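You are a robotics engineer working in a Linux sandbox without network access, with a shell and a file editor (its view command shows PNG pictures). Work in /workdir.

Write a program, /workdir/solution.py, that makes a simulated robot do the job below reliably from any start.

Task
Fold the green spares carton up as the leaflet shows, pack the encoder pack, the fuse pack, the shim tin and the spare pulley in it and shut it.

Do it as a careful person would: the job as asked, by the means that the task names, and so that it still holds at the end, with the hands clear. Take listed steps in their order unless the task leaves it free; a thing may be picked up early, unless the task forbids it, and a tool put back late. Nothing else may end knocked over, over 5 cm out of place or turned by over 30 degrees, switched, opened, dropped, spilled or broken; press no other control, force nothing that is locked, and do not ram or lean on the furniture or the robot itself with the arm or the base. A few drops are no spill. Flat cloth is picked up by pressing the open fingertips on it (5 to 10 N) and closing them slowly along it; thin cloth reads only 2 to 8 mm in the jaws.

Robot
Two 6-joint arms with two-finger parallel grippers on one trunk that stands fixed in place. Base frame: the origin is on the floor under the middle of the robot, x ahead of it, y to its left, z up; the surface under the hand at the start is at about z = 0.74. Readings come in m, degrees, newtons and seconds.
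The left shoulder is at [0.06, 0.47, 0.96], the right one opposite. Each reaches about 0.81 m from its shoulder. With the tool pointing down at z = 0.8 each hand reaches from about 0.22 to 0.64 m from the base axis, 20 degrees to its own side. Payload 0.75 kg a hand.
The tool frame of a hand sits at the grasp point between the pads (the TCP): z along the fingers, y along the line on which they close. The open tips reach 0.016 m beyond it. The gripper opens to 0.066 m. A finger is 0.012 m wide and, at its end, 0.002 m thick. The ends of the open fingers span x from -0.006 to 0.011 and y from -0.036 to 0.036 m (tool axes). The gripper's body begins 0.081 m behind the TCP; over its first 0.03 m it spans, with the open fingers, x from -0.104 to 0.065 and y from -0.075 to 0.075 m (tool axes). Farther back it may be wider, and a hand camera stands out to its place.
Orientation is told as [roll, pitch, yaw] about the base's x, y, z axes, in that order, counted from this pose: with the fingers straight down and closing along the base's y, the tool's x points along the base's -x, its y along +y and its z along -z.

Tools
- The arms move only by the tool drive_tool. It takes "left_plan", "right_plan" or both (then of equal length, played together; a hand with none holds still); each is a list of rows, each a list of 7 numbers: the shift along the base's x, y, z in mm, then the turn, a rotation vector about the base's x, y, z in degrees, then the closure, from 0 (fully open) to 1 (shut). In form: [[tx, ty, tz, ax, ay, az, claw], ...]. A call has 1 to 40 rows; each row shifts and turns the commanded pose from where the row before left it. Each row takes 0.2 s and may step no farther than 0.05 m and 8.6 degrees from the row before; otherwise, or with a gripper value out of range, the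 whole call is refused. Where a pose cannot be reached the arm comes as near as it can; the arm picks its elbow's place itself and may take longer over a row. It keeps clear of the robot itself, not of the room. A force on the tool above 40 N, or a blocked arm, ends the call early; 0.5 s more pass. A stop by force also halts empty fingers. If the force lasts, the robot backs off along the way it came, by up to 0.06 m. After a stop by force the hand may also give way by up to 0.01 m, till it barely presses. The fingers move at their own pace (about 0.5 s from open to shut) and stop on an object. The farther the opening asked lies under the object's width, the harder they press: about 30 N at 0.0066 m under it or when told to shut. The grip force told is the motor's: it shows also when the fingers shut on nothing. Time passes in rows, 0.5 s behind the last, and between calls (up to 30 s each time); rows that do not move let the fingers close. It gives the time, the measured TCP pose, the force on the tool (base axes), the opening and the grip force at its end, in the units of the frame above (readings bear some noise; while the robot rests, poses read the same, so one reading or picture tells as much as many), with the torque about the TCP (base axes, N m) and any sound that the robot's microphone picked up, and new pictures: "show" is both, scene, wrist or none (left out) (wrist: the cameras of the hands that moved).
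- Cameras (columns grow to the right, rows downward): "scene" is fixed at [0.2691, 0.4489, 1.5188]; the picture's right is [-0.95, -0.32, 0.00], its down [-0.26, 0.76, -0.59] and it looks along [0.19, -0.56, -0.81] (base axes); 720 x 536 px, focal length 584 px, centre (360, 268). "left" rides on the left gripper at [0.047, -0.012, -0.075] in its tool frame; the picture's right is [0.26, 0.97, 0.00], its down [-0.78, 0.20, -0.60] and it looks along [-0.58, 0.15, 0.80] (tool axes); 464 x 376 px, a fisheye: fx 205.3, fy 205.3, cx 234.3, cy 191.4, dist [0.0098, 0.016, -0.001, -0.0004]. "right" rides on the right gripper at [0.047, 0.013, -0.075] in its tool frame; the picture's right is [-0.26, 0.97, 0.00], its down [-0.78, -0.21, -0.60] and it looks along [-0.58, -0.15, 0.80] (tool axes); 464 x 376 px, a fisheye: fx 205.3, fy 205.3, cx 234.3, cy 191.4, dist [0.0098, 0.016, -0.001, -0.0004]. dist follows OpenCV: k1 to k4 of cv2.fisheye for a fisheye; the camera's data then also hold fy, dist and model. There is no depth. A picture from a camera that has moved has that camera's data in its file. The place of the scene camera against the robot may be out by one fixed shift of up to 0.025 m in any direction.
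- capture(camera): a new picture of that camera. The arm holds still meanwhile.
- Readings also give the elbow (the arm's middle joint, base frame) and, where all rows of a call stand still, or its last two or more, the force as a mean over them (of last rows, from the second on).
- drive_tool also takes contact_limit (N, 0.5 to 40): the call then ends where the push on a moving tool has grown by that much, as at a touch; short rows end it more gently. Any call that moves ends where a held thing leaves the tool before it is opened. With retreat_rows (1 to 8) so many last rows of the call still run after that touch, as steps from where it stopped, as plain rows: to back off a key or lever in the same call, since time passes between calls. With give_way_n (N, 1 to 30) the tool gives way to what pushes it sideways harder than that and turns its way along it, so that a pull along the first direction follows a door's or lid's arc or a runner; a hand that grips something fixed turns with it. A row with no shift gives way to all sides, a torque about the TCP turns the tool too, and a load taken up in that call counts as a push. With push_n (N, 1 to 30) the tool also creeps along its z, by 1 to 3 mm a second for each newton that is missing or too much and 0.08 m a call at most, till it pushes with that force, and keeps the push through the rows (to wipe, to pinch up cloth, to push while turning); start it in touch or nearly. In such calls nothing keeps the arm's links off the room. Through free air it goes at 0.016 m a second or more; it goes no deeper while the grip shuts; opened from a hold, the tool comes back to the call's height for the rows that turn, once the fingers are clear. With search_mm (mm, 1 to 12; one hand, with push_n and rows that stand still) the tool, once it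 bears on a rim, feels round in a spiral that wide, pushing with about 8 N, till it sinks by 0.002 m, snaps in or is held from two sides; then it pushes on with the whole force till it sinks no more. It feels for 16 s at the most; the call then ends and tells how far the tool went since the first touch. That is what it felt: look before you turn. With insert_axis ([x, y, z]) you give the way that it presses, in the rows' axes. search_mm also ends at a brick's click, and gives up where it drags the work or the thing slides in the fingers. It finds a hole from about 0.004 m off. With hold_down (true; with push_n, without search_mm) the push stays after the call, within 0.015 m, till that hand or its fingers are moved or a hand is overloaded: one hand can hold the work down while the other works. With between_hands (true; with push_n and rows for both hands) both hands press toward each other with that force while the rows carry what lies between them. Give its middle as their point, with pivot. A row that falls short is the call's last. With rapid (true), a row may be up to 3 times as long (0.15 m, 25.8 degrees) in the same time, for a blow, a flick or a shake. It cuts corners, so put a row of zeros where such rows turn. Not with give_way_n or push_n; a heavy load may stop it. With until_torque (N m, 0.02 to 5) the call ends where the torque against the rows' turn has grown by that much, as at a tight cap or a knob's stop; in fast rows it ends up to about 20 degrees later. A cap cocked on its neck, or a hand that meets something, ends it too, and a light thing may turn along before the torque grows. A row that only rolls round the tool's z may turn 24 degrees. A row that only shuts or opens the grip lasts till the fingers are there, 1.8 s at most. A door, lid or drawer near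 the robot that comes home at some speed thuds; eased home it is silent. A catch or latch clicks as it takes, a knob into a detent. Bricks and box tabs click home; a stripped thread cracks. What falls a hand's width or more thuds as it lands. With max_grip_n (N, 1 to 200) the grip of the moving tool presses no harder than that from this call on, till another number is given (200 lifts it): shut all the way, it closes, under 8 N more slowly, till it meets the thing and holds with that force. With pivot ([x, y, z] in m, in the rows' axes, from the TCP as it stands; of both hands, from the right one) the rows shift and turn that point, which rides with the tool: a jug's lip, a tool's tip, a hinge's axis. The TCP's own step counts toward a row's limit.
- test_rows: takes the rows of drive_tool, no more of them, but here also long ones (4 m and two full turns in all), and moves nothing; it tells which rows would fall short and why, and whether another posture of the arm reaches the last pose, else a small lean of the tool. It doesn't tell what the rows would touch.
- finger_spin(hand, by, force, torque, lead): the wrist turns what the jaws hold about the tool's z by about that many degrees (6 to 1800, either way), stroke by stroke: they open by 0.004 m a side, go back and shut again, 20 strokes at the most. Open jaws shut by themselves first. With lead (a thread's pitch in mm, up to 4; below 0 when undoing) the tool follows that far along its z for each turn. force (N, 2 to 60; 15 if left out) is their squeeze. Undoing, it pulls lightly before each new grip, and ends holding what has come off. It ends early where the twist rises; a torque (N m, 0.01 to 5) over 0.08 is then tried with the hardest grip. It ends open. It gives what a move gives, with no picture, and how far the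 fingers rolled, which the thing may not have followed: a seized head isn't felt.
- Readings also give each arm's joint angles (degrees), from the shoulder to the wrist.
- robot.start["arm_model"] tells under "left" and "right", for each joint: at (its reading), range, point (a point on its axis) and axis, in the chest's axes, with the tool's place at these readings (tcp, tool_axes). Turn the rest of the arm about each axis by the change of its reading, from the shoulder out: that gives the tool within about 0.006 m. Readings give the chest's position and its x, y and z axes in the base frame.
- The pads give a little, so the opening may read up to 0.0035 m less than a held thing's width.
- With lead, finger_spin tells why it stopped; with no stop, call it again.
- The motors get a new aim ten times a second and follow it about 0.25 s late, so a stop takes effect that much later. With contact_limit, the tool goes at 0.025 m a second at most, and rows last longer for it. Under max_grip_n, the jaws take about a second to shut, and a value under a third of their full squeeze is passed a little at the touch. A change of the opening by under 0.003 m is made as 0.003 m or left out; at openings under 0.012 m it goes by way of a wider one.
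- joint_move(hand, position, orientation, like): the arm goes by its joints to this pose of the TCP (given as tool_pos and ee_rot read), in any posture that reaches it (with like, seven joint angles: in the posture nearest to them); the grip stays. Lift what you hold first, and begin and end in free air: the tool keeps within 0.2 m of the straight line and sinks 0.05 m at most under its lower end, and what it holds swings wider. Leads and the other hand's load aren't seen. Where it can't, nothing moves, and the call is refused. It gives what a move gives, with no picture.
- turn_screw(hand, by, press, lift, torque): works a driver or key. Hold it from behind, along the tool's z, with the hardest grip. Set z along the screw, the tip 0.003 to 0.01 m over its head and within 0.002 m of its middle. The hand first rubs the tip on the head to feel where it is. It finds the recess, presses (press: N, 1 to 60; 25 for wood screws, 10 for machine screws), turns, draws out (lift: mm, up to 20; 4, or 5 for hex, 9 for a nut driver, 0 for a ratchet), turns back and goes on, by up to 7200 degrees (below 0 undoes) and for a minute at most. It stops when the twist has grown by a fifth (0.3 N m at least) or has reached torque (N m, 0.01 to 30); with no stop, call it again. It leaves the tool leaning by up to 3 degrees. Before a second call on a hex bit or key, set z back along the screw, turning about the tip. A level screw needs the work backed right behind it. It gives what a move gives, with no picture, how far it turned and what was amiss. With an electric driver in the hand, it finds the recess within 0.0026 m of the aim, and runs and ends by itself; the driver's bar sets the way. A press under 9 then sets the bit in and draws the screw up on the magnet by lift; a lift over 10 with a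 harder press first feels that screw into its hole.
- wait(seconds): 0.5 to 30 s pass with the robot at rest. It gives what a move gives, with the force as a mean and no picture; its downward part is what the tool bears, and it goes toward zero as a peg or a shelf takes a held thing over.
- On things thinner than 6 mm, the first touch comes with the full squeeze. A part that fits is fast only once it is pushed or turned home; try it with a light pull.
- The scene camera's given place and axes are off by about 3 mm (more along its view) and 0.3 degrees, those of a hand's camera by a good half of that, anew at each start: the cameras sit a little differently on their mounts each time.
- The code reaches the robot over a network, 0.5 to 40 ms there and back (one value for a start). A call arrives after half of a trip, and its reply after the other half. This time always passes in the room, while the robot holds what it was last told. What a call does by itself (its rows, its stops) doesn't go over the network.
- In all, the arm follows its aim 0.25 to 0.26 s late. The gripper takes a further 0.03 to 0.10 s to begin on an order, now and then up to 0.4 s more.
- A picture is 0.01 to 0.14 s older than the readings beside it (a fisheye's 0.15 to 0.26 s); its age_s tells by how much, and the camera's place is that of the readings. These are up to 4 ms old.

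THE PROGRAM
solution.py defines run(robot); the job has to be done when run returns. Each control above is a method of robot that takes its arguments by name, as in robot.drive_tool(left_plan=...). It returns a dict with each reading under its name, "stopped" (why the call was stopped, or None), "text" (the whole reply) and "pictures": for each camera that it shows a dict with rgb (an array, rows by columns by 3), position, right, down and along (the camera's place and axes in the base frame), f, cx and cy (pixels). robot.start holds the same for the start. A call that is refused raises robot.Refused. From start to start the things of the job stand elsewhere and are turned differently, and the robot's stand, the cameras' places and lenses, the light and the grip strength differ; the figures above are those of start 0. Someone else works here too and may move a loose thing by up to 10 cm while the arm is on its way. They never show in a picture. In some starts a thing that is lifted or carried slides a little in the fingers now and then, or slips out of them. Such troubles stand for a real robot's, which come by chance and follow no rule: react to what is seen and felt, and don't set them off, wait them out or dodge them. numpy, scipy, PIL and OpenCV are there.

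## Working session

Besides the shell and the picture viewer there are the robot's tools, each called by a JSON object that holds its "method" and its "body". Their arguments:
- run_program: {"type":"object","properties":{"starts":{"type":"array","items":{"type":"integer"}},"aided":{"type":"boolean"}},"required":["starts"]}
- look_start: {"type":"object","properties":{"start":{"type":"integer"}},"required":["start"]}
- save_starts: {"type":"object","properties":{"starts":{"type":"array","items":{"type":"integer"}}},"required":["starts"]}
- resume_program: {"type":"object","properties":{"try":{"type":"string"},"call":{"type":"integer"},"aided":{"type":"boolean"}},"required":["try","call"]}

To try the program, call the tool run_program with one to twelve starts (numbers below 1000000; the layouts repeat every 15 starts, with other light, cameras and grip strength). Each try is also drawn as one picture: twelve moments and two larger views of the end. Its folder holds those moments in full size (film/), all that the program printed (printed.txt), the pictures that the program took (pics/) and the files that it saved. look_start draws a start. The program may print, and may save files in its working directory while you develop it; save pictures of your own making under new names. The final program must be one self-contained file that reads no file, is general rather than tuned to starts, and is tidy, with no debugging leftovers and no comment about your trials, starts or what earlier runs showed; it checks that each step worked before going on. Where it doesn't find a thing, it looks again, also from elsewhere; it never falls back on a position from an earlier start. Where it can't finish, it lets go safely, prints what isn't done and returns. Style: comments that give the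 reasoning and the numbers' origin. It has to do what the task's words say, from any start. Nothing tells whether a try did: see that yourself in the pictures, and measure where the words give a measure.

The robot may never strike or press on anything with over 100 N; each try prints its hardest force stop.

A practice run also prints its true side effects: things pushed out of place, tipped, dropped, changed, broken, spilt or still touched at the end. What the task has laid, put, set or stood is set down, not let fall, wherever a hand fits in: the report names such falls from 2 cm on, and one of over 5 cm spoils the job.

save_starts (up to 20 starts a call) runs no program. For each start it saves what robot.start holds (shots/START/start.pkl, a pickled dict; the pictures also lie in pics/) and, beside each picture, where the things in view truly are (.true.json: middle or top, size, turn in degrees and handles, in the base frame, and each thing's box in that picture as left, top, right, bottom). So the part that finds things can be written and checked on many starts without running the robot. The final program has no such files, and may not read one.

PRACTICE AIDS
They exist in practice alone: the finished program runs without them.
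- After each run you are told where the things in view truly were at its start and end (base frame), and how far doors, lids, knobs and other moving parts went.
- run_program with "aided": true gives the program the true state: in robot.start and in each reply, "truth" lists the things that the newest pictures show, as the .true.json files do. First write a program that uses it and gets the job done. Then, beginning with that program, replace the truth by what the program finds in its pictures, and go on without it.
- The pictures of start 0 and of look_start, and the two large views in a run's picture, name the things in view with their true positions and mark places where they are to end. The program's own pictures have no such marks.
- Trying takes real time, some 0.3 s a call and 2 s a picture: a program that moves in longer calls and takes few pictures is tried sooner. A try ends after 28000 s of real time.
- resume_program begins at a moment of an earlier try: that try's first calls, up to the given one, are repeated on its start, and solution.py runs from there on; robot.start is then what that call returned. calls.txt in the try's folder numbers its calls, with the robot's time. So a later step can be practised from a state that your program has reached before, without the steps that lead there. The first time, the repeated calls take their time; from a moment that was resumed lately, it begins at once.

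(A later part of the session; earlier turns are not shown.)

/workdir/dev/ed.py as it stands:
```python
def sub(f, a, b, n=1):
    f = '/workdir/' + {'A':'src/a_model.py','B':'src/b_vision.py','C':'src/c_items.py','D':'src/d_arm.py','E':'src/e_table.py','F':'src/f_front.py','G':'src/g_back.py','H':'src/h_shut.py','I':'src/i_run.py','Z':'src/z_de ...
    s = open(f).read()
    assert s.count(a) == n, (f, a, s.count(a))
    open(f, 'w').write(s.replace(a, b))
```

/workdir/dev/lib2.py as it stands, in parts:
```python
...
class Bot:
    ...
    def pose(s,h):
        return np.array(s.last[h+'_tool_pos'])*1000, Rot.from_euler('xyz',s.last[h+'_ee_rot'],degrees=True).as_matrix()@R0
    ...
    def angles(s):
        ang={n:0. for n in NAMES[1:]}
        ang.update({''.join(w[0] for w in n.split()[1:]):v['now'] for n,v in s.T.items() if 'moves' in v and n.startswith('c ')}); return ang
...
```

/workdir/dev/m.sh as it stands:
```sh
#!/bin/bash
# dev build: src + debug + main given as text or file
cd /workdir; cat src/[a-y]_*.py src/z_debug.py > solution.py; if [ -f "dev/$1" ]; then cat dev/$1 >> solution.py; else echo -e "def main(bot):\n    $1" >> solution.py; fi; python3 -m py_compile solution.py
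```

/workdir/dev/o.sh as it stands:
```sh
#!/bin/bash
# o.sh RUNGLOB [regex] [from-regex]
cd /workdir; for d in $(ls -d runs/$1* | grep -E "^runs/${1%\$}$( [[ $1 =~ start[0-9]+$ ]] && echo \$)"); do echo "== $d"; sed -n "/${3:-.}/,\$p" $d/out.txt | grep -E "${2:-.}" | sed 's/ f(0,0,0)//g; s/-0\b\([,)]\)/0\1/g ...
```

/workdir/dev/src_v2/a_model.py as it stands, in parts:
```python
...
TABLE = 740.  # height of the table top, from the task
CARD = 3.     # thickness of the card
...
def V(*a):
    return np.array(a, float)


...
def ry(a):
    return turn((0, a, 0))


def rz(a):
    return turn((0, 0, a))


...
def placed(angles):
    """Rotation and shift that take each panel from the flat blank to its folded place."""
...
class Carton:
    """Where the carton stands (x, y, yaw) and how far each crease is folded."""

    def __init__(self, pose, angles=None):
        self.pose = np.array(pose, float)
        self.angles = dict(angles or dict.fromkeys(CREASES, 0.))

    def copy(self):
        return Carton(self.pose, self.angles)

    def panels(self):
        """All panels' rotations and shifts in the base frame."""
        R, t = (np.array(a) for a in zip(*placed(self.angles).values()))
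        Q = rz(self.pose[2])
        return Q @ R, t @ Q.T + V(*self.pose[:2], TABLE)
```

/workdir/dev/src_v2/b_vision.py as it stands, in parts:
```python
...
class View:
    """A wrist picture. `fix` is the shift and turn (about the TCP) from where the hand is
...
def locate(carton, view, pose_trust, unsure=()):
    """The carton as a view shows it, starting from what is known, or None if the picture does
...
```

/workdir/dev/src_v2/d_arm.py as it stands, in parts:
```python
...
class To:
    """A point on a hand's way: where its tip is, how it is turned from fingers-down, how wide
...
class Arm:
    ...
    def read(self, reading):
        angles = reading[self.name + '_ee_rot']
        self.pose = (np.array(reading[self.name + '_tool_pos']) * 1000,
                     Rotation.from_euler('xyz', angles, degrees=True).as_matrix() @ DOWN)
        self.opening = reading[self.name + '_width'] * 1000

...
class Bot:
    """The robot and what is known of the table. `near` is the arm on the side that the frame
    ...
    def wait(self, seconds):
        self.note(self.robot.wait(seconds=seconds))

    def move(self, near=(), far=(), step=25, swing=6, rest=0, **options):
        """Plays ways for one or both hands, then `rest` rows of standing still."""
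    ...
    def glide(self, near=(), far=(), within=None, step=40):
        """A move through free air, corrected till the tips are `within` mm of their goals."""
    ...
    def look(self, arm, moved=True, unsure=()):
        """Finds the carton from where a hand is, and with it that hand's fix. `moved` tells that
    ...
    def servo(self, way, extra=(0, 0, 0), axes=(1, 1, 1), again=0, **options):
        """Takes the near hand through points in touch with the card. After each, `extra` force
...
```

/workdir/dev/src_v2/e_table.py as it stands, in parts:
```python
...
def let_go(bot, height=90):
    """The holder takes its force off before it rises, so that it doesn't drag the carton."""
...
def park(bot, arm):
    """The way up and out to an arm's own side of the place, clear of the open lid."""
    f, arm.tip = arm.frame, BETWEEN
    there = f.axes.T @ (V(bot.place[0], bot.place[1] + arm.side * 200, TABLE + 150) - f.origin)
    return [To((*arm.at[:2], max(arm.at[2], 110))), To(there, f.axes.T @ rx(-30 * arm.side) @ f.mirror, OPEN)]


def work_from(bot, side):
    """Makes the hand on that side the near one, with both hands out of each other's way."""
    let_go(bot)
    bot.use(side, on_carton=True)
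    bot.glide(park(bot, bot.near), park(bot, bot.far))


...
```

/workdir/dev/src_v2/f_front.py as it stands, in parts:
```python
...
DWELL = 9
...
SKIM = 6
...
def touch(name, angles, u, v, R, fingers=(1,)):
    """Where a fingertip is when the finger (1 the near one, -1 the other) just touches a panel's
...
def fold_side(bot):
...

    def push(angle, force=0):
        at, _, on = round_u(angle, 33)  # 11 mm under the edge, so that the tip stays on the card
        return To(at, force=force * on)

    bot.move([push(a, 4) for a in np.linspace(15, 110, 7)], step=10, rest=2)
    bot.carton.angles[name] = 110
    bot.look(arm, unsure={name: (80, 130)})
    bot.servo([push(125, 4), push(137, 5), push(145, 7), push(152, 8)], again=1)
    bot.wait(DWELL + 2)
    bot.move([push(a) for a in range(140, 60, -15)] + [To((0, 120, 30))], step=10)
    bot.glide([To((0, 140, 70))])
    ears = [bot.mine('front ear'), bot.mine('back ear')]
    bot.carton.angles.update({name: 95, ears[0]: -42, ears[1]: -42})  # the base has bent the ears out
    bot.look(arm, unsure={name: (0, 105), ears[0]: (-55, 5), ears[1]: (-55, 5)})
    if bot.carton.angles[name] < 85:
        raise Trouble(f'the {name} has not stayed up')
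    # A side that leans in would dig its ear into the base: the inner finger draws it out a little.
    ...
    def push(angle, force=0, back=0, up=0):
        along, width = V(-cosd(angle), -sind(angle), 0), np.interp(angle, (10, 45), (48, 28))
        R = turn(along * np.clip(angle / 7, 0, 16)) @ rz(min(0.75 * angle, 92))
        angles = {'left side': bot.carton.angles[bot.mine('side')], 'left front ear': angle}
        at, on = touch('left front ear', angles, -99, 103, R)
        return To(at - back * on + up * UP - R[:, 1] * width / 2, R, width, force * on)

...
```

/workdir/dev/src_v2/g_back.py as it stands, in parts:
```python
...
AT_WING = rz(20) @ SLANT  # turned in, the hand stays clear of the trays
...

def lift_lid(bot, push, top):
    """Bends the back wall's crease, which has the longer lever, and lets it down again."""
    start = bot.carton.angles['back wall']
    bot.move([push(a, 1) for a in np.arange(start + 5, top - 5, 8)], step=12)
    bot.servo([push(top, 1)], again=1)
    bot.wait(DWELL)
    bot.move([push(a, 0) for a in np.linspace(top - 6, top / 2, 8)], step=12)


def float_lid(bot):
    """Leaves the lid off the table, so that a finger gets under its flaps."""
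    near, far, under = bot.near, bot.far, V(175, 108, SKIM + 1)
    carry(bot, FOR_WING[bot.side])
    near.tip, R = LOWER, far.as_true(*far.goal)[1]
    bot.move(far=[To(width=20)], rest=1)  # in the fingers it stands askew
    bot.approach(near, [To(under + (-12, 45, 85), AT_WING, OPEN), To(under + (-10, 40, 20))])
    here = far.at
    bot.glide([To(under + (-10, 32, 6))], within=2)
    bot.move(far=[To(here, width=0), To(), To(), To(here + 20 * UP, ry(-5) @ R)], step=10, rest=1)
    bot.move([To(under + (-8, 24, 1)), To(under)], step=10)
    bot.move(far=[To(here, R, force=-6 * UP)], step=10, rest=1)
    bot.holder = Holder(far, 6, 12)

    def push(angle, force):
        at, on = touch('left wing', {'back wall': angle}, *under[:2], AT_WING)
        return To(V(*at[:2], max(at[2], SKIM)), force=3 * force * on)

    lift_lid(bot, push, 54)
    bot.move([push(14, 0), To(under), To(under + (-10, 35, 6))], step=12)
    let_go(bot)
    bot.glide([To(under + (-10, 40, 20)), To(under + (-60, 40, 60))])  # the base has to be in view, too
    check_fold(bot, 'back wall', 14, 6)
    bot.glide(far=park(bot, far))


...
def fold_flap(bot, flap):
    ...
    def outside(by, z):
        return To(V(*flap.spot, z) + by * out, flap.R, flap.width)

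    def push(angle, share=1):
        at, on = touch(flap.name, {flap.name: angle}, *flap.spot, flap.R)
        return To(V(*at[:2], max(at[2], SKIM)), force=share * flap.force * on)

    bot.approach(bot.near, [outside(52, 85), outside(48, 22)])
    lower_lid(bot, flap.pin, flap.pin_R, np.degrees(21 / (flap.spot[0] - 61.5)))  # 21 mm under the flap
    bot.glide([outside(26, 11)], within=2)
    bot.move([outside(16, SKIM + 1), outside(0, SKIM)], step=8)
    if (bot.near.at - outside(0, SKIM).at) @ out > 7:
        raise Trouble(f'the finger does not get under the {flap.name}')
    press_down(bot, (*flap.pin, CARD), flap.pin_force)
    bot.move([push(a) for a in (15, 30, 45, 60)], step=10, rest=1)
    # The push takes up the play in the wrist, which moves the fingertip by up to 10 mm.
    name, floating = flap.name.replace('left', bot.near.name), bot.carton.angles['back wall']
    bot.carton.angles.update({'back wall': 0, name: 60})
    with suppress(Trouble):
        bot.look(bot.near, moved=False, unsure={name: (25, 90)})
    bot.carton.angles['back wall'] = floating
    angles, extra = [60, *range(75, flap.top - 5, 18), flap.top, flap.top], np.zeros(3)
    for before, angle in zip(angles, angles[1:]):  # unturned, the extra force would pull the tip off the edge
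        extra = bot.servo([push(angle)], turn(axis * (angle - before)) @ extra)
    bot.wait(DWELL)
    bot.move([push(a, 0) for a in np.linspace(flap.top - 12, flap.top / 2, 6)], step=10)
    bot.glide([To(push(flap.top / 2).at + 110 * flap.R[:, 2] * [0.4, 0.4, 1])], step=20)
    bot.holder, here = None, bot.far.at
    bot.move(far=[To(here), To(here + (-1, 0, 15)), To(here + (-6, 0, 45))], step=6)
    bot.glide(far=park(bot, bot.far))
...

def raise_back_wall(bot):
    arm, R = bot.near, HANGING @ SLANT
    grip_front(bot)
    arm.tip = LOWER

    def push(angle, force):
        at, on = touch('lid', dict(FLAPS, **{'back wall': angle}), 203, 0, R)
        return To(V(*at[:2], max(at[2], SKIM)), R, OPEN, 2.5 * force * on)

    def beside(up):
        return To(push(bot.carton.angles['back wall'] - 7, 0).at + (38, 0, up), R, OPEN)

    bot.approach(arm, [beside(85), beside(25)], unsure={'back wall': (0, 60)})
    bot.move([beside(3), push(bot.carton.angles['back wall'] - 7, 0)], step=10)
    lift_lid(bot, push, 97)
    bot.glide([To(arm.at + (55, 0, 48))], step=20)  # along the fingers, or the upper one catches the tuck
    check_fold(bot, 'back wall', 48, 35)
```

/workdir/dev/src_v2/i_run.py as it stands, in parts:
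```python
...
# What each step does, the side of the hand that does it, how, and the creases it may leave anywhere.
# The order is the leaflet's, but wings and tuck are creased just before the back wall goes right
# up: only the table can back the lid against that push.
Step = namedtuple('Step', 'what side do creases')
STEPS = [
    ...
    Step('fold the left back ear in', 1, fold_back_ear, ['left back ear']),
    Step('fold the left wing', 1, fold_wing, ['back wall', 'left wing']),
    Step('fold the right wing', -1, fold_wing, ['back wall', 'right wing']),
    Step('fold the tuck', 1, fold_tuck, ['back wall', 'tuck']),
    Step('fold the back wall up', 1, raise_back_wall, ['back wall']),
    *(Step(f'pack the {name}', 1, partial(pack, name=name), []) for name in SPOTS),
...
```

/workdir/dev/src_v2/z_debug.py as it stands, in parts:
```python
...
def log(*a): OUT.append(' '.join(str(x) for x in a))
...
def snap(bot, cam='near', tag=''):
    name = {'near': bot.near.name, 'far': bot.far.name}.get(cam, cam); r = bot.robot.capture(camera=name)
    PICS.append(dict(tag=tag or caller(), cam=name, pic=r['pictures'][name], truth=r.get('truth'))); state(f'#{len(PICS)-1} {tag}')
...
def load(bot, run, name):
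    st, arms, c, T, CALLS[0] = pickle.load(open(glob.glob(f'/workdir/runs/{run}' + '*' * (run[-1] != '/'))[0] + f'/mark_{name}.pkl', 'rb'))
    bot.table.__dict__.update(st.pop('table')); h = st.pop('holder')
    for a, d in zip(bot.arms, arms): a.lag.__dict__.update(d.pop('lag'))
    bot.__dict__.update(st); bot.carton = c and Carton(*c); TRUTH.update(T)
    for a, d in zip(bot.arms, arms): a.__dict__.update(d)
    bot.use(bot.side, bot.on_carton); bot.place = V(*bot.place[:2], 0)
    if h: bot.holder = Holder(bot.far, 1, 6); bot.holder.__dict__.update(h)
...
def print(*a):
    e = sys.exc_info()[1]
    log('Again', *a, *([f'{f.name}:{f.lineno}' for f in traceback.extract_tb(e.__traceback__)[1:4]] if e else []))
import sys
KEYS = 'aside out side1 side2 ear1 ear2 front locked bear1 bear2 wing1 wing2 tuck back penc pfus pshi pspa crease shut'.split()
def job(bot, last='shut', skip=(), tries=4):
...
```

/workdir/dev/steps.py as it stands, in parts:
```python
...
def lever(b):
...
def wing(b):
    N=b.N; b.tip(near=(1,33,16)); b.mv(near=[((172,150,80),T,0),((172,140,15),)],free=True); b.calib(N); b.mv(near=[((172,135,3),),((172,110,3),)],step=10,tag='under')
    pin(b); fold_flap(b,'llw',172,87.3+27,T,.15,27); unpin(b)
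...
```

{"method": "resume_program", "body": {"try": "092_start50", "call": 343, "aided": true}}

```text
start 50: the program ran to its end; ended at 662 s after 40 calls; force stops 0; side effects: kit box front is still touched; kit box inner is still touched; picture: runs/093_start50/film.png
truly, at the start (base frame, m): green spares carton middle [0.387, 0.055, 0.741], turned -110.0 degrees; encoder pack middle [0.444, 0.228, 0.749], turned -24.0 degrees; green spares carton inside top [0.389, 0.055, 0.743], turned -110.0 degrees; fuse pack middle [0.524, -0.185, 0.749], turned 56.0 degrees; shim tin middle [0.347, -0.206, 0.749], turned -114.0 degrees; spare pulley middle [0.584, 0.209, 0.748], turned -45.0 degrees; green spares carton left front ear middle [0.345, 0.19, 0.741], turned to -0.0 degrees (shut 90.0, open 0.0); green spares carton front wall middle [0.309, 0.083, 0.741], turned to -0.0 degrees (shut 90.0, open 0.0); green spares carton wall top middle [0.285, 0.092, 0.741], turned to -0.0 degrees (shut 90.0, open 0.0); green spares carton inner wall middle [0.262, 0.1, 0.741], turned to 0.0 degrees (shut 90.0, open 0.0); green spares carton left side middle [0.425, 0.162, 0.741], turned to 0.0 degrees (shut 90.0, open 0.0); green spares carton right front ear middle [0.269, -0.023, 0.741], turned to -0.0 degrees (shut 90.0, open 0.0); green spares carton right side middle [0.349, -0.051, 0.741], turned to 0.0 degrees (shut 90.0, open 0.0); green spares carton left back ear middle [0.503, 0.134, 0.741], turned to 0.0 degrees (shut 90.0, open 0.0); green spares carton back wall middle [0.466, 0.027, 0.741], turned to -0.0 degrees (shut 90.0, open 0.0); green spares carton right back ear middle [0.427, -0.079, 0.741], turned to 0.0 degrees (shut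 90.0, open 0.0)
truly, at the end (base frame, m): green spares carton middle [0.349, 0.002, 0.741], turned -89.0 degrees; encoder pack middle [0.564, 0.292, 0.749], turned 0.0 degrees; green spares carton inside top [0.351, 0.002, 0.743], turned -89.0 degrees; fuse pack middle [0.39, -0.276, 0.749], turned 1.0 degrees; shim tin middle [0.301, -0.252, 0.749], turned -114.0 degrees; spare pulley middle [0.626, 0.355, 0.748], turned -44.0 degrees; green spares carton inner wall middle [0.294, 0.001, 0.763], turned to 90.3 degrees (shut 90.0, open 0.0); green spares carton front wall middle [0.287, 0.001, 0.763], turned to 89.5 degrees (shut 90.0, open 0.0); green spares carton wall top middle [0.29, 0.001, 0.785], turned to 90.4 degrees (shut 90.0, open 0.0); green spares carton right side middle [0.351, -0.089, 0.763], turned to 91.8 degrees (shut 90.0, open 0.0); green spares carton left side middle [0.347, 0.093, 0.763], turned to 91.8 degrees (shut 90.0, open 0.0); green spares carton left lid wing middle [0.51, 0.108, 0.752], turned to 0.0 degrees (shut 90.0, open 0.0); green spares carton right back ear middle [0.409, -0.063, 0.762], turned to 88.4 degrees (shut 90.0, open 0.0); green spares carton left back ear middle [0.405, 0.07, 0.762], turned to 92.6 degrees (shut 90.0, open 0.0); green spares carton back wall middle [0.432, 0.004, 0.744], turned to 6.2 degrees (shut 90.0, open 0.0); green spares carton lid middle [0.51, 0.005, 0.752], turned to -0.2 degrees (shut 90.0, open 0.0)
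truly, parts that move: green spares carton left front ear turns from 90 (shut) to 0 (open) degrees: -0 at the start, -77.9 to 143.7 on the way, 89.9 at the end; green spares carton front wall turns from 90 (shut) to 0 (open) degrees: -0 at the start, -0 to 90.7 on the way, 89.5 at the end; green spares carton wall top turns from 90 (shut) to 0 (open) degrees: -0 at the start, -0 to 97.5 on the way, 90.4 at the end; green spares carton inner wall turns from 90 (shut) to 0 (open) degrees: 0 at the start, 0 to 109.4 on the way, 90.3 at the end; green spares carton left side turns from 90 (shut) to 0 (open) degrees: 0 at the start, 0 to 160.4 on the way, 91.8 at the end; green spares carton right front ear turns from 90 (shut) to 0 (open) degrees: -0 at the start, -78.2 to 141.1 on the way, 89.9 at the end; green spares carton right side turns from 90 (shut) to 0 (open) degrees: 0 at the start, 0 to 160.5 on the way, 91.8 at the end; green spares carton left back ear turns from 90 (shut) to 0 (open) degrees: 0 at the start, -77.9 to 160.4 on the way, 92.6 at the end
```

```bash
cd /workdir; W=200 dev/o.sh 093 . | sed -n '9,60p' | grep -v "^\[.*\(carry\|pinch\)"; cat dev/mont.py | head -20
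```

```text
[607] float2:2351 R(-60,-2,19) e(-1.0,-2.8,-3.8) F(0,-1,1) w20/0 
[609] float2:2352 L(164,149,26) e(-0.6,1.0,-1.4) F(-5,3,4) w66/0 
   >> #1 float2:2352 l m0.91 fix(-1.1,-1.4,3.3,-0.9,1.5,-0.7) true (351,3,1) est (-0.9,-1.1,-0.3)  lbe=93 rbe=88
[610] float2:2354 L(164,140,12) e(-1.4,0.4,-0.9) F(-6,4,4) w66/0 
[612] float2:2355 R(-64,-4,37) e(-0.8,-0.4,-1.7) F(5,10,-4) w8/22 
[614] float2:2356 L(174,108,8) e(-0.8,-0.5,0.8) F(-7,5,3) w66/0 
[615] float2:2357 R(-64,-6,18) e(-0.6,-3.0,-0.5) f(0,0,-6) F(-7,-11,12) w8/21 
[618] float2:2366 L(64,106,112) e(-4.2,-2.2,-3.1) f(-3,0,0) F(8,-4,-5) w66/0 
   >> #2 top true (348,2,1) est None tilt 5 lbe=93 rbe=88 l=9 llw=6
   >> #3 top true (348,2,1) est None tilt 5 lbe=93 rbe=88 bw=80 l=9 llw=6
[621] float2:2368 L(165,144,12) e(0.4,1.4,-1.5) F(8,-4,-6) w66/0 
[623] float2:2369 L(113,149,85) e(-1.8,0.7,-2.1) F(7,-3,-5) w66/0 
   >> #4 floats true (348,2,1) est None  lbe=93 rbe=88 bw=23
   >> #5 floats true (348,2,1) est None  lbe=93 rbe=88 bw=23
[625] float2:2377 L(122,80,76) e(-1.9,-0.1,-1.5) F(-6,5,2) w66/0 
[627] float2:2378 L(160,79,7) e(0.4,-0.7,3.9) f(0,0,-2) F(-8,6,11) w66/0 
   >> #6 down true (349,2,1) est None  lbe=93 rbe=88
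[631] float2:2380 L(130,81,71) e(-0.3,0.8,-1.4) F(7,-5,-5) w66/0 
[632] float2:2381 L(115,149,85) e(-0.3,1.0,-1.9) F(8,-5,-4) w66/0 
   >> #7 floats true (349,2,1) est None  lbe=93 rbe=88 bw=8
   >> #8 floats true (349,2,1) est None  lbe=93 rbe=88 bw=8
[634] float2:2377 L(121,78,78) e(-2.8,-1.5,0.6) F(-4,4,3) w66/0 
[637] float2:2378 L(160,80,7) e(0.3,-0.4,3.8) f(0,0,-2) F(-8,6,10) w66/0 
   >> #9 down true (349,2,1) est None  lbe=93 rbe=88
[650] float2:2380 L(130,81,71) e(-0.4,0.7,-1.5) F(9,-6,-5) w66/0 
[651] float2:2381 L(114,150,87) e(-1.3,1.8,-0.4) F(7,-4,-5) w66/0 
   >> #10 floats true (349,2,1) est None  lbe=93 rbe=88 bw=6
   >> #11 floats true (349,2,1) est None  lbe=93 rbe=88 bw=6
   >> #12 later true (349,2,1) est None  lbe=93 rbe=88 bw=6
END t=662 calls=383 pics=13 real=89 cpu=1 from 03:18:00
import sys,pickle,cv2,numpy as np,glob
# usage: mont.py run[_startN] idx,idx,...|all|cam [cols] [width] [gamma]
def pics(pat):
    return pickle.load(open(sorted(glob.glob(f'/workdir/runs/{pat}' if '_' in pat else f'/workdir/runs/{pat}*'))[-1]+'/log.pkl','rb'))
if __name__=='__main__':
  cols=int(sys.argv[3]) if len(sys.argv)>3 else 3
  W=int(sys.argv[4]) if len(sys.argv)>4 else 464
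  g=float(sys.argv[5]) if len(sys.argv)>5 else 0.7
  ims=[]
  for pat in sys.argv[1].split(','):
    L=pics(pat); a=sys.argv[2]
    idx=[i for i,e in enumerate(L) if a=='all' or e['cam']==a] if a[0].isalpha() else [int(x) for x in a.split(',')]
    for i in idx:
        e=L[i]; im=e['pic']['rgb']; im=(255*(im/255.)**g).astype('u1')
        if e['cam']=='scene' and e.get('truth'):
            c=[t for t in e['truth'] if t['name']=='green spares carton']
            if c:
                p=e['pic']; d=np.array(c[0]['centre'])+[0.03,0,0.03]-p['position']; z=d@p['along']
                x=d@p['right']/z*p['f']+p['cx']; y=d@p['down']/z*p['f']+p['cy']; h=0.2/z*p['f']
                im=cv2.warpAffine(im,np.array([[W/2/h,0,W/2-x*W/2/h],[0,W/2/h,W*.405-y*W/2/h]]),(W,int(W*.81)),flags=cv2.INTER_CUBIC)
```

```bash
cd /workdir; W=170 dev/o.sh 092_start29 ">>|Again|fold_flap|lower_lid" "MARK wing2" | sed -n 4,22p; python3 - <<'EOF'
exec(open('/workdir/dev/ed.py').read())
sub('G', '''def lift_lid(bot, push, top):
    """Bends the back wall's crease, which has the longer lever, and lets it down again."""
    start = bot.carton.angles['back wall']
    bot.move([push(a, 1) for a in np.arange(start + 5, top - 5, 8)], step=12)
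    bot.servo([push(top, 1)], again=1)
    bot.wait(DWELL)
    bot.move([push(a, 0) for a in np.linspace(top - 6, top / 2, 8)], step=12)


def float_lid(bot):
    """Leaves the lid off the table, so that a finger gets under its flaps."""
''', '''def lay_lid_back(bot):
    """Only the table can back the lid against the push on its flaps. So it is pressed down till it
    floats just high enough for a finger to get under them; the crease gives back some 8 degrees."""
    def on_top(angle, force=0):
        Q, t = placed({'back wall': angle})['lid']
        return To(Q @ V(160, 80, CARD) + t, AT_WING, force=-force * Q[:, 2])

    start = bot.carton.angles['back wall'] + 20
    bot.glide([To(on_top(start).at + (0, 60, 0)), on_top(start)], within=2)
    bot.move([on_top(a, 1.5) for a in np.linspace(start, 4, 6)], step=12, rest=3)
    bot.move([on_top(a) for a in (15, 25, 40)], step=12)


def fold_back_wall(bot):
    """The far hand lifts the carton for the near finger to get under a wing. Pushed there, it is the
    back wall's crease that bends, for it has the longer lever. It is not held, so it keeps little."""
''')
sub('G', '''    def push(angle, force):
        at, on = touch('left wing', {'back wall': angle}, *under[:2], AT_WING)
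        return To(V(*at[:2], max(at[2], SKIM)), force=3 * force * on)

    lift_lid(bot, push, 54)
    bot.move([push(14, 0), To(under), To(under + (-10, 35, 6))], step=12)
    let_go(bot)
    bot.glide([To(under + (-10, 40, 20)), To(under + (-60, 40, 60))])  # the base has to be in view, too
    check_fold(bot, 'back wall', 14, 6)
    bot.glide(far=park(bot, far))
''', '''    def push(angle, force=0):
        by = np.interp(angle, (30, 90), (0, -25))  # so the upper finger stays before the lid
        R = ry(by) @ rz(by) @ AT_WING
        at, on = touch('left wing', {'back wall': angle}, *under[:2], R)
        return To(V(*at[:2], max(at[2], SKIM)), R, force=force * on)

    lookout = To(under + (-60, 40, 70))  # the base has to be in view, too
    bot.move([push(a, 3) for a in np.linspace(8, 103, 9)])  # 13 degrees go into the lid's flex and the pinch's play
    bot.move([push(a) for a in np.linspace(90, 14, 7)] + [To(under), To(under + (-10, 35, 6))])
    bot.glide([To(under + (-10, 40, 20)), lookout])
    check_fold(bot, 'back wall', 25, 15)
    lay_lid_back(bot)
    let_go(bot)
    bot.glide([lookout])
    check_fold(bot, 'back wall', 13, 6)
''')
sub('G', '''        float_lid(bot)
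''', '''        fold_back_wall(bot)
        work_from(bot, bot.side)
''')
sub('G', '''def raise_back_wall(bot):
    arm, R''', '''def raise_lid(bot):
    """Folds the back wall up again and holds it there, to stay."""
    arm, R''')
sub('G', '''    bot.move([beside(3), push(bot.carton.angles['back wall'] - 7, 0)], step=10)
    lift_lid(bot, push, 97)
''', '''    start = bot.carton.angles['back wall']
    bot.move([beside(3), push(start - 7, 0)], step=10)
    bot.move([push(a, 1) for a in np.arange(start + 5, 92, 8)], step=12)
    bot.servo([push(97, 1)], again=1)
    bot.wait(DWELL)
    bot.move([push(a, 0) for a in np.linspace(91, 48, 8)], step=12)
''')
sub('I', '''# The order is the leaflet's, but wings and tuck are creased just before the back wall goes right
# up: only the table can back the lid against that push.
''', '''# The order is the leaflet's.
''')
sub('I', '''    Step('fold the left wing', 1''', '''    Step('fold the back wall up', 1, fold_back_wall, ['back wall']),
    Step('fold the left wing', 1''')
sub('I', '''    Step('fold the back wall up', 1, raise_back_wall, ['back wall']),''', '''    Step('raise the lid', 1, raise_lid, ['back wall']),''')
sub('Z', "bear1 bear2 wing1", "bear1 bear2 bwall wing1")
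EOF
cat > dev/x7.py <<'EOF'
_cf = check_fold
def check_fold(bot, name, e, l):
    try: _cf(bot, name, e, l)
    finally:
        if name == 'back wall': snap(bot, 'scene', 'bw')
_mv = Bot.move
def _mv2(s, near=(), *a, **k):
    r = _mv(s, near, *a, **k)
    if len(near) == 9 and traceback.extract_stack()[-2].name == 'fold_back_wall': snap(s, 'scene', 'top')
    return r
Bot.move = _mv2
def main(bot): job(bot, last='back')
EOF
dev/m.sh x7.py; for d in runs/092*; do echo $d $(grep "MARK bear2" $d/out.txt); done
```

```text
[711] fold_flap:1824 L(293,1,20) e(0.6,0.7,-1.9) F(2,5,3) w40/0 
   >> #55 fold_flap:1824 l m0.88 fix(-3.8,0.9,-4.3,4.2,-0.7,0.4) true (382,-107,89) est (4.5,-3.7,0.6)  lbe=88 rbe=86 wt=86 iw=93 bw=14 llw=96 rlw=96
[715] lower_lid:1801 R(166,0,58) e(0.1,0.3,2.8) F(1,-1,2) w50/0 
   >> #56 lower_lid:1801 r m0.87 fix(4.9,-4.3,3.3,1.3,1.6,-2.2) true (382,-107,89) est (4.4,-3.4,0.7)  lbe=88 rbe=86 wt=86 iw=93 bw=14 llw=96 rlw=96
[717] lower_lid:1802 R(169,-1,16) e(-0.4,-0.8,0.3) F(-9,6,3) w50/0 
[718] fold_flap:1826 L(271,1,9) e(0.8,1.5,-2.3) F(0,-1,3) w40/0 
[719] fold_flap:1826 L(270,0,11) e(-0.3,0.1,0.5) F(-2,-5,-6) w40/0 
[721] fold_flap:1827 L(252,-4,7) e(7.5,-3.7,0.5) F(14,9,15) w40/0 
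Again Trying to fold the tuck: the finger does not get under the tuck fold_tuck:1863 fold_flap:1829
[738] fold_flap:1824 L(293,1,21) e(0.9,1.0,-1.3) F(2,4,4) w40/0 
   >> #59 fold_flap:1824 l m0.85 fix(-4.0,1.2,-3.7,4.4,-0.8,0.3) true (382,-107,89) est (2.5,-0.1,-0.9)  lbe=88 rbe=86 fw=89~86 wt=86 iw=93 bw=14 llw=96 rlw=96
[742] lower_lid:1801 R(166,1,59) e(-0.1,1.1,1.7) F(2,-1,2) w50/0 
   >> #60 lower_lid:1801 r m0.88 fix(6.2,-1.5,2.6,1.7,1.6,-3.4) true (382,-107,89) est (2.2,0.0,-0.6)  lbe=88 rbe=86 fw=89~86 wt=86 iw=93 bw=14 llw=96 rlw=96
[744] lower_lid:1802 R(168,-1,16) e(-1.3,-0.8,0.3) F(-9,5,4) w50/0 
[745] fold_flap:1826 L(269,1,9) e(-0.5,1.2,-1.8) F(2,4,4) w40/0 
[746] fold_flap:1826 L(269,0,10) e(-1.1,0.0,-1.0) F(-1,-1,-4) w40/0 
[748] fold_flap:1827 L(255,-7,7) e(10.6,-6.5,0.9) F(14,10,15) w40/0 
Again Trying to fold the tuck: the finger does not get under the tuck fold_tuck:1863 fold_flap:1829
[764] fold_flap:1824 L(293,-1,19) e(1.0,-0.7,-3.0) F(2,4,4) w40/0 
runs/092_start24 MARK bear2 call 317 t 555.0
runs/092_start25 MARK bear2 call 297 t 517.1
runs/092_start29 MARK bear2 call 301 t 540.8
runs/092_start34 MARK bear2 call 331 t 569.2
runs/092_start46 MARK bear2 call 311 t 536.7
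runs/092_start50 MARK bear2 call 343 t 588.8
```

{"method": "resume_program", "body": {"try": "092_start50", "call": 343, "aided": true}}

```text
start 50: the program ran to its end; ended at 841 s after 142 calls; force stops 0; side effects: kit box front is still touched; kit box inner is still touched; picture: runs/094_start50/film.png
truly, at the start (base frame, m): green spares carton middle [0.387, 0.055, 0.741], turned -110.0 degrees; encoder pack middle [0.444, 0.228, 0.749], turned -24.0 degrees; green spares carton inside top [0.389, 0.055, 0.743], turned -110.0 degrees; fuse pack middle [0.524, -0.185, 0.749], turned 56.0 degrees; shim tin middle [0.347, -0.206, 0.749], turned -114.0 degrees; spare pulley middle [0.584, 0.209, 0.748], turned -45.0 degrees; green spares carton left front ear middle [0.345, 0.19, 0.741], turned to -0.0 degrees (shut 90.0, open 0.0); green spares carton front wall middle [0.309, 0.083, 0.741], turned to -0.0 degrees (shut 90.0, open 0.0); green spares carton wall top middle [0.285, 0.092, 0.741], turned to -0.0 degrees (shut 90.0, open 0.0); green spares carton inner wall middle [0.262, 0.1, 0.741], turned to 0.0 degrees (shut 90.0, open 0.0); green spares carton left side middle [0.425, 0.162, 0.741], turned to 0.0 degrees (shut 90.0, open 0.0); green spares carton right front ear middle [0.269, -0.023, 0.741], turned to -0.0 degrees (shut 90.0, open 0.0); green spares carton right side middle [0.349, -0.051, 0.741], turned to 0.0 degrees (shut 90.0, open 0.0); green spares carton left back ear middle [0.503, 0.134, 0.741], turned to 0.0 degrees (shut 90.0, open 0.0); green spares carton back wall middle [0.466, 0.027, 0.741], turned to -0.0 degrees (shut 90.0, open 0.0); green spares carton right back ear middle [0.427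, -0.079, 0.741], turned to 0.0 degrees (shut 90.0, open 0.0)
truly, at the end (base frame, m): green spares carton middle [0.382, -0.112, 0.741], turned 1.0 degrees; encoder pack middle [0.564, 0.292, 0.749], turned 0.0 degrees; green spares carton inside top [0.382, -0.11, 0.743], turned 1.0 degrees; fuse pack middle [0.39, -0.276, 0.749], turned 1.0 degrees; shim tin middle [0.301, -0.252, 0.749], turned -114.0 degrees; spare pulley middle [0.626, 0.355, 0.748], turned -44.0 degrees; green spares carton inner wall middle [0.383, -0.167, 0.763], turned to 92.4 degrees (shut 90.0, open 0.0); green spares carton front wall middle [0.383, -0.173, 0.763], turned to 90.1 degrees (shut 90.0, open 0.0); green spares carton wall top middle [0.383, -0.17, 0.785], turned to 88.2 degrees (shut 90.0, open 0.0); green spares carton lid flap middle [0.38, 0.046, 0.873], turned to 69.1 degrees (shut 90.0, open 0.0); green spares carton right side middle [0.473, -0.11, 0.763], turned to 91.8 degrees (shut 90.0, open 0.0); green spares carton left side middle [0.292, -0.113, 0.763], turned to 91.8 degrees (shut 90.0, open 0.0); green spares carton lid middle [0.381, 0.016, 0.816], turned to 0.9 degrees (shut 90.0, open 0.0); green spares carton right back ear middle [0.448, -0.052, 0.762], turned to 88.4 degrees (shut 90.0, open 0.0); green spares carton back wall middle [0.381, -0.036, 0.757], turned to 47.5 degrees (shut 90.0, open 0.0); green spares carton left back ear middle [0.315, -0.056, 0.762], turned to 92.5 degrees (shut 90.0, open 0.0)
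truly, parts that move: green spares carton left front ear turns from 90 (shut) to 0 (open) degrees: -0 at the start, -0 to 89.7 on the way, 89.6 at the end; green spares carton front wall turns from 90 (shut) to 0 (open) degrees: -0 at the start, -0 to 90.5 on the way, 90.1 at the end; green spares carton wall top turns from 90 (shut) to 0 (open) degrees: -0 at the start, -0 to 91.5 on the way, 88.2 at the end; green spares carton inner wall turns from 90 (shut) to 0 (open) degrees: 0 at the start, 0 to 92.4 on the way, 92.4 at the end; green spares carton left side turns from 90 (shut) to 0 (open) degrees: 0 at the start, 0 to 91.8 on the way, 91.8 at the end; green spares carton right front ear turns from 90 (shut) to 0 (open) degrees: -0 at the start, -0 to 89.6 on the way, 89.6 at the end; green spares carton right side turns from 90 (shut) to 0 (open) degrees: 0 at the start, 0 to 91.8 on the way, 91.8 at the end; green spares carton left back ear turns from 90 (shut) to 0 (open) degrees: 0 at the start, 0 to 92.8 on the way, 92.5 at the end
```

```bash
cd /workdir; W=190 dev/o.sh 094 ">>|Again|NEAR|STOP|lay_lid|MARK" | sed -n '3,60p'; python3 dev/mont.py 094 2,4,6 3 420
```

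```text
   >> #1 fold_back_wall:1776 l m0.91 fix(-1.0,-1.4,3.0,-0.8,1.5,-0.7) true (351,3,1) est (-0.6,-1.2,-0.4)  lbe=93 rbe=88
   >> #2 top true (348,3,2) est None tilt 5 lbe=93 rbe=90 bw=91 l=5 llw=10
   >> #3 top true (349,2,1) est None  lbe=93 rbe=88 bw=91
   >> #4 fold_back_wall:1794 l m0.87 fix(0.2,0.1,0.4,-0.8,1.8,-0.5) true (349,2,1) est (0.5,-0.2,0.5)  lbe=93 rbe=88 bw=27
   >> #5 bw true (349,2,1) est None  lbe=93 rbe=88 bw=27
   >> #6 fold_back_wall:1798 l m0.92 fix(-0.2,0.1,0.1,-0.9,1.9,-0.5) true (349,3,1) est (0.4,-0.9,0.5)  lbe=93 rbe=88 bw=13
   >> #7 bw true (349,3,1) est None  lbe=93 rbe=88 bw=13
MARK bwall call 375 t 639.0
   >> #8 fold_flap:1834 l m0.87 fix(0.0,0.1,-0.6,-1.3,1.2,-0.6) true (349,3,1) est (0.1,-1.2,0.8)  lbe=93 rbe=88 bw=13
   >> #9 lower_lid:1811 r m0.84 fix(-1.8,-2.5,-4.9,-2.3,-1.0,4.4) true (349,3,1) est (0.2,-1.4,0.5)  lbe=93 rbe=88 fw=89~85 bw=13
   >> #10 fold_flap:1846 l m0.88 fix(-1.0,3.0,1.0,-0.4,1.9,0.1) true (352,1,1) est (-2.8,0.4,0.3) tilt 14 lbe=93 rbe=88 fw=89~85 bw=14~0 llw=60
   >> #11 fold_wing:1867 l m0.90 fix(0.8,2.3,-1.6,1.0,2.8,-0.7) true (350,1,1) est (-2.9,-4.2,-0.6)  lbe=93 rbe=88 fw=89~85 bw=14 llw=98
MARK wing1 call 403 t 688.1
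   >> #12 fold_flap:1834 r m0.87 fix(-2.7,-3.7,-2.0,-0.4,0.3,3.6) true (350,1,1) est (1.3,-5.2,-1.1)  lbe=93 rbe=88 fw=89~85 bw=14 llw=98
   >> #13 lower_lid:1811 l m0.73 fix(2.5,-3.8,-0.5,1.1,1.6,-1.3) true (350,1,1) est (1.1,-4.9,-0.9)  lbe=93 rbe=88 fw=89~85 bw=14 llw=98
   >> #14 fold_flap:1846 r m0.88 fix(-2.7,-6.6,-1.5,-1.4,-0.9,3.3) true (351,4,1) est (0.2,-7.7,-0.7) tilt 15 lbe=93 rbe=88 fw=89~85 bw=15~0 llw=98 rlw=55
   >> #15 fold_wing:1867 r m0.90 fix(0.2,-6.4,-4.3,-2.3,-0.2,3.6) true (348,4,1) est (-0.0,-1.9,-0.0)  lbe=93 rbe=88 fw=89~85 bw=15 llw=98 rlw=96
MARK wing2 call 432 t 737.1
   >> #16 grip_front:1723 r m0.77 fix(-0.4,-4.9,-1.8,-1.8,-0.7,3.1) true (348,4,1) est (-1.7,0.2,-0.8)  lbe=93 rbe=88 bw=15 llw=98 rlw=96
   >> #17 bring:1751 r m0.79 fix(-0.4,-4.5,-0.4,-1.6,0.3,3.1) true (383,-111,91) est (-0.1,0.1,-1.1)  lbe=92 rbe=88 bw=16 llw=98 rlw=96
   >> #18 fold_flap:1834 l m0.87 fix(0.3,0.6,1.7,-1.4,1.0,-0.5) true (383,-111,91) est (-0.2,-0.7,-0.9)  lbe=92 rbe=88 bw=16 llw=98 rlw=96
   >> #19 lower_lid:1811 r m0.90 fix(1.3,-5.9,-4.8,-1.6,-1.1,3.5) true (383,-111,91) est (-0.3,-0.5,-0.9)  lbe=92 rbe=88 bw=16 llw=98 rlw=96
   >> #20 fold_flap:1846 l m0.53* fix(2.5,0.9,2.1,-2.4,1.7,-1.0) true (383,-108,91) est (-0.5,-3.6,-0.7) tilt 16 lbe=92 rbe=88 bw=16~0 llw=98 rlw=96 lf=76
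   >> #21 fold_tuck:1876 l m0.86 fix(0.8,2.7,1.6,1.2,2.9,-0.6) true (383,-112,91) est (-0.8,-4.6,-0.2)  lbe=92 rbe=88 bw=16 llw=98 rlw=96 lf=69
MARK tuck call 468 t 804.8
   >> #22 grip_front:1723 r m0.82 fix(-0.6,-6.0,-1.4,-0.8,0.2,3.2) true (383,-112,91) est (-1.0,-0.7,-0.9)  lbe=92 rbe=88 bw=16 llw=98 rlw=96 lf=69
   >> #23 raise_lid:1892 l m0.92 fix(0.9,0.3,5.5,-0.3,1.0,-0.7) true (383,-112,91) est (-1.1,0.3,-0.2)  lbe=92 rbe=88 fw=90~86 bw=16 llw=98 rlw=96 lf=69
   >> #24 raise_lid:1900 l m0.88 fix(0.7,0.9,2.2,0.0,1.6,-0.9) true (382,-112,91) est (0.7,-0.9,-0.1)  lbe=92 rbe=88 fw=90~86 bw=48 llw=98 rlw=96 lf=69
   >> #25 bw true (382,-112,91) est None  lbe=92 rbe=88 bw=48 llw=98 rlw=96 lf=69
MARK back call 485 t 840.6
```

View /tmp/m.png

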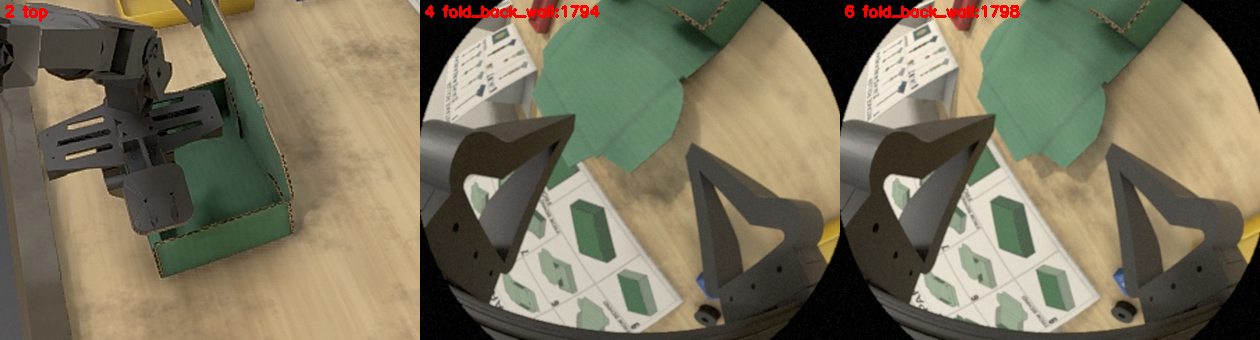

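```bash
cd /workdir; cat dev/rl.py; python3 - <<'EOF'
exec(open('/workdir/dev/ed.py').read())
sub('A', '''    """Where the carton stands (x, y, yaw) and how far each crease is folded."""

    def __init__(self, pose, angles=None):
        self.pose = np.array(pose, float)
''', '''    """Where the carton stands (x, y, yaw) and how far each crease is folded. While its lid is pinned
    to the table it rocks back, for the crease between them is stiffer than the carton is heavy."""

    def __init__(self, pose, angles=None, pinned=False):
        self.pose, self.pinned = np.array(pose, float), pinned
''')
sub('A', "return Carton(self.pose, self.angles)", "return Carton(self.pose, self.angles, self.pinned)")
sub('A', '''        R, t = (np.array(a) for a in zip(*placed(self.angles).values()))
        Q = rz(self.pose[2])
        return Q @ R, t @ Q.T + V(*self.pose[:2], TABLE)
''', '''        folded = placed(self.angles)
        R, t = (np.array(a) for a in zip(*folded.values()))
        tilt, shift = folded['back wall' if self.pinned else 'base']
        Q = rz(self.pose[2]) @ tilt.T
        return Q @ R, (t - shift) @ Q.T + V(*self.pose[:2], TABLE)
''')
sub('G', '''    name, floating = flap.name.replace('left', bot.near.name), bot.carton.angles['back wall']
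    bot.carton.angles.update({'back wall': 0, name: 60})
    with suppress(Trouble):
        bot.look(bot.near, moved=False, unsure={name: (25, 90)})
    bot.carton.angles['back wall'] = floating
''', '''    name = flap.name.replace('left', bot.near.name)
    bot.carton.angles[name], bot.carton.pinned = 60, True
    with suppress(Trouble):
        bot.look(bot.near, moved=False, unsure={name: (25, 90)})
    bot.carton.pinned = False
''')
sub('G', "np.linspace(start, 4, 6)", "np.linspace(start, 3, 6)")
sub('G', '''    bot.glide([outside(26, 11)], within=2)
    bot.move([outside(16, SKIM + 1), outside(0, SKIM)], step=8)
''', '''    bot.glide([outside(26, 12)], within=2)
    bot.move([outside(16, 10), outside(0, 9)], step=8)  # half way between the table and the flap
''')
EOF
dev/m.sh "job(bot)"; grep -n "def push(angle, share" -B6 -A32 src/g_back.py | head -60
```

```text
# re-run a logged look: rl.py RUN idx [unsure expr] [angles expr]  -> /tmp/m.png with the model drawn
import sys,pickle,glob,time
src=''.join(open(f).read() for f in sorted(glob.glob('/workdir/src/[a-c]_*.py'))); exec(src)
np.set_printoptions(precision=1,suppress=True,linewidth=200)
def relook(run,i,unsure=None,angles={}):
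    p=pickle.load(open(glob.glob(f'/workdir/runs/{run}*')[0]+'/log.pkl','rb'))[i]
    v=View(p['pic'],p['tcp'],p['mount'],p['guess'],(4,4,3,2,2,1.5)); c=Carton(*p['carton']); c.angles.update(angles)
    moved,un=p.get('args',(True,())); un=un if unsure is None else unsure; t=time.time()
    f=locate(c,v,(6,6,3) if moved else (1,1,.5),un); tr=p.get('true')
    if f is None: sh=c.copy(); search(sh,[v],(108,108,30)); f=locate(sh,v,(20,20,6),un); print('searched')
    print(run,i,f'{time.time()-t:.1f}s',v.fix,f and f.pose-(tr[0] if tr else 0),f and {n:(round(f.angles[n]),tr and round(tr[1][n])) for n in un})
    im=p['pic']['rgb'].copy(); im=cv2.resize((255*(im/255)**.75).astype('u1'),None,fx=1.5,fy=1.5); d=cv2.resize(draw(f or c,v)*255,None,fx=1.5,fy=1.5)>127
    for q in visible_edges(f or c,v).pixel: cv2.circle(im,(int(q[0]*1.5+.75),int(q[1]*1.5+.75)),2,(255,255,0),-1)
    im[cv2.morphologyEx(d.astype('u1'),cv2.MORPH_GRADIENT,np.ones((2,2),'u1'))>0]=(255,0,255); return im
def show(ims,cols=2):
    ims=ims+[0*ims[0]]*(-len(ims)%cols); cv2.imwrite('/tmp/m.png',np.vstack([np.hstack(ims[i:i+cols]) for i in range(0,len(ims),cols)])[...,::-1])
if __name__=='__main__':
    show([eval('relook('+a+')') for a in sys.argv[1:]])
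137-    out, axis = flap.R[:, 2] * [1, 1, 0] / norm(flap.R[:2, 2]), V(*PANELS[flap.name].axis, 0)
138-    bot.near.tip = BETWEEN + (0, flap.width / 2, 0)
139-
140-    def outside(by, z):
141-        return To(V(*flap.spot, z) + by * out, flap.R, flap.width)
142-
143:    def push(angle, share=1):
144-        at, on = touch(flap.name, {flap.name: angle}, *flap.spot, flap.R)
145-        return To(V(*at[:2], max(at[2], SKIM)), force=share * flap.force * on)
146-
147-    bot.approach(bot.near, [outside(52, 85), outside(48, 22)])
148-    lower_lid(bot, flap.pin, flap.pin_R, np.degrees(21 / (flap.spot[0] - 61.5)))  # 21 mm under the flap
149-    bot.glide([outside(26, 12)], within=2)
150-    bot.move([outside(16, 10), outside(0, 9)], step=8)  # half way between the table and the flap
151-    if (bot.near.at - outside(0, SKIM).at) @ out > 7:
152-        raise Trouble(f'the finger does not get under the {flap.name}')
153-    press_down(bot, (*flap.pin, CARD), flap.pin_force)
154-    bot.move([push(a) for a in (15, 30, 45, 60)], step=10, rest=1)
155-    # The push takes up the play in the wrist, which moves the fingertip by up to 10 mm.
156-    name = flap.name.replace('left', bot.near.name)
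157-    bot.carton.angles[name], bot.carton.pinned = 60, True
158-    with suppress(Trouble):
159-        bot.look(bot.near, moved=False, unsure={name: (25, 90)})
160-    bot.carton.pinned = False
161-    angles, extra = [60, *range(75, flap.top - 5, 18), flap.top, flap.top], np.zeros(3)
162-    for before, angle in zip(angles, angles[1:]):  # unturned, the extra force would pull the tip off the edge
163-        extra = bot.servo([push(angle)], turn(axis * (angle - before)) @ extra)
164-    bot.wait(DWELL)
165-    bot.move([push(a, 0) for a in np.linspace(flap.top - 12, flap.top / 2, 6)], step=10)
166-    bot.glide([To(push(flap.top / 2).at + 110 * flap.R[:, 2] * [0.4, 0.4, 1])], step=20)
167-    bot.holder, here = None, bot.far.at
168-    bot.move(far=[To(here), To(here + (-1, 0, 15)), To(here + (-6, 0, 45))], step=6)
169-    bot.glide(far=park(bot, bot.far))
170-
171-
172-def fold_wing(bot):
173-    """It is left leaning in by some 6 degrees, and will go inside the wall by itself."""
174-    if bot.carton.angles['back wall'] < 6:
175-        fold_back_wall(bot)
```

```bash
cd /workdir; cat > dev/t16.py <<'EOF'
import sys,pickle,glob
src=''.join(open(f).read() for f in sorted(glob.glob('/workdir/src/[a-c]_*.py'))); exec(src)
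np.set_printoptions(precision=1,suppress=True,linewidth=200)
_m=match; S=[]
def match(*a):
    r=_m(*a); S.append(r[0]); return r
from multiprocessing import Pool
def one(d):
    L=pickle.load(open(d+'/log.pkl','rb')); out=[]
    for i,p in enumerate(L):
        if p['tag'].startswith('fold_flap') and p.get('args') and p['args'][1]:
            name=list(p['args'][1])[0]; bw=L[i-1]['carton'][1]['back wall']; row=f"{d[-7:]} {name[:7]:7s} true {p['true'][1][name]:.0f}"
            prev=L[i-2]['fix']
            for pinned in (False,True):
                v=View(p['pic'],p['tcp'],p['mount'],p['guess'],(4,4,3,2,2,1.5)); c=Carton(*p['carton'],pinned); c.angles['back wall']=bw*pinned; S.clear()
                f=locate(c,v,(1,1,.5),p['args'][1])
                row+=f" | m{max(S):.2f} {f and round(f.angles[name])} {v.fix[:3]-prev[:3]}"
            out.append(row)
    return '\n'.join(out)
with Pool(4) as P: print('\n'.join(P.map(one,sorted(glob.glob('/workdir/runs/092*')+glob.glob('/workdir/runs/094*')))))
EOF
python3 dev/t16.py
```

```text
start24 left wi true 56 | m0.89 55 [-0.4  1.   0.1] | m0.89 55 [-0.4  1.   0.1]
start24 right w true 54 | m0.88 52 [-0.2 -1.   0.7] | m0.88 52 [-0.2 -1.   0.7]
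start24 tuck    true 72 | m0.66 72 [ 0.5  1.  -0.1] | m0.74 72 [-0.4  0.6 -0.3]
start25 left wi true 58 | m0.88 57 [-1.   2.   2.4] | m0.88 57 [-1.   2.   2.4]
start25 right w true 63 | m0.88 58 [ 1.4 -2.5  0.5] | m0.88 58 [ 1.4 -2.5  0.5]
start25 tuck    true 67 | m0.61 68 [ 0.9  1.4 -0.1] | m0.66 69 [-0.3  0.6 -0.3]
start29 left wi true 62 | m0.87 59 [ 1.  -0.7 -0.4] | m0.87 59 [ 1.  -0.7 -0.4]
start29 right w true 53 | m0.87 53 [-0.6 -0.3  1.4] | m0.87 53 [-0.6 -0.3  1.4]
start29 tuck    true 69 | m0.45 None [-0.1  2.6 -2.8] | m0.48 None [-1.2  1.9 -2.8]
start34 left wi true 64 | m0.88 64 [-2.1  1.6  1.8] | m0.88 64 [-2.1  1.6  1.8]
start34 right w true 59 | m0.87 57 [-0.9 -1.9  0.1] | m0.87 57 [-0.9 -1.9  0.1]
start34 tuck    true 75 | m0.56 75 [-0.8 -0.2 -0.2] | m0.57 77 [-0.6 -1.7  0.3]
start46 left wi true 60 | m0.88 60 [0.1 2.1 1.6] | m0.88 60 [0.1 2.1 1.6]
start46 right w true 50 | m0.88 50 [ 0.7 -3.2  0.6] | m0.88 50 [ 0.7 -3.2  0.6]
start46 tuck    true 74 | m0.34 None [-0.9  3.1  0.1] | m0.39 None [-1.   1.3 -0.4]
start50 left wi true 56 | m0.88 54 [0.5 2.3 0.4] | m0.88 54 [0.5 2.3 0.4]
start50 right w true 51 | m0.88 51 [-1.1 -2.2  0.3] | m0.88 51 [-1.1 -2.2  0.3]
start50 tuck    true 73 | m0.43 None [ 0.6 -1.2  0.2] | m0.45 None [-0.  -1.6 -0.3]
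start50 left wi true 60 | m0.88 58 [-1.   2.9  1.6] | m0.88 58 [-1.   2.9  1.6]
start50 right w true 55 | m0.88 54 [-0.  -3.   0.5] | m0.88 54 [-0.  -3.   0.5]
start50 tuck    true 76 | m0.53 74 [2.2 0.3 0.4] | m0.58 75 [ 1.1 -0.6  0.6]
```

```bash
cd /workdir; dev/m.sh "job(bot)"
```

```text
(no output)
```

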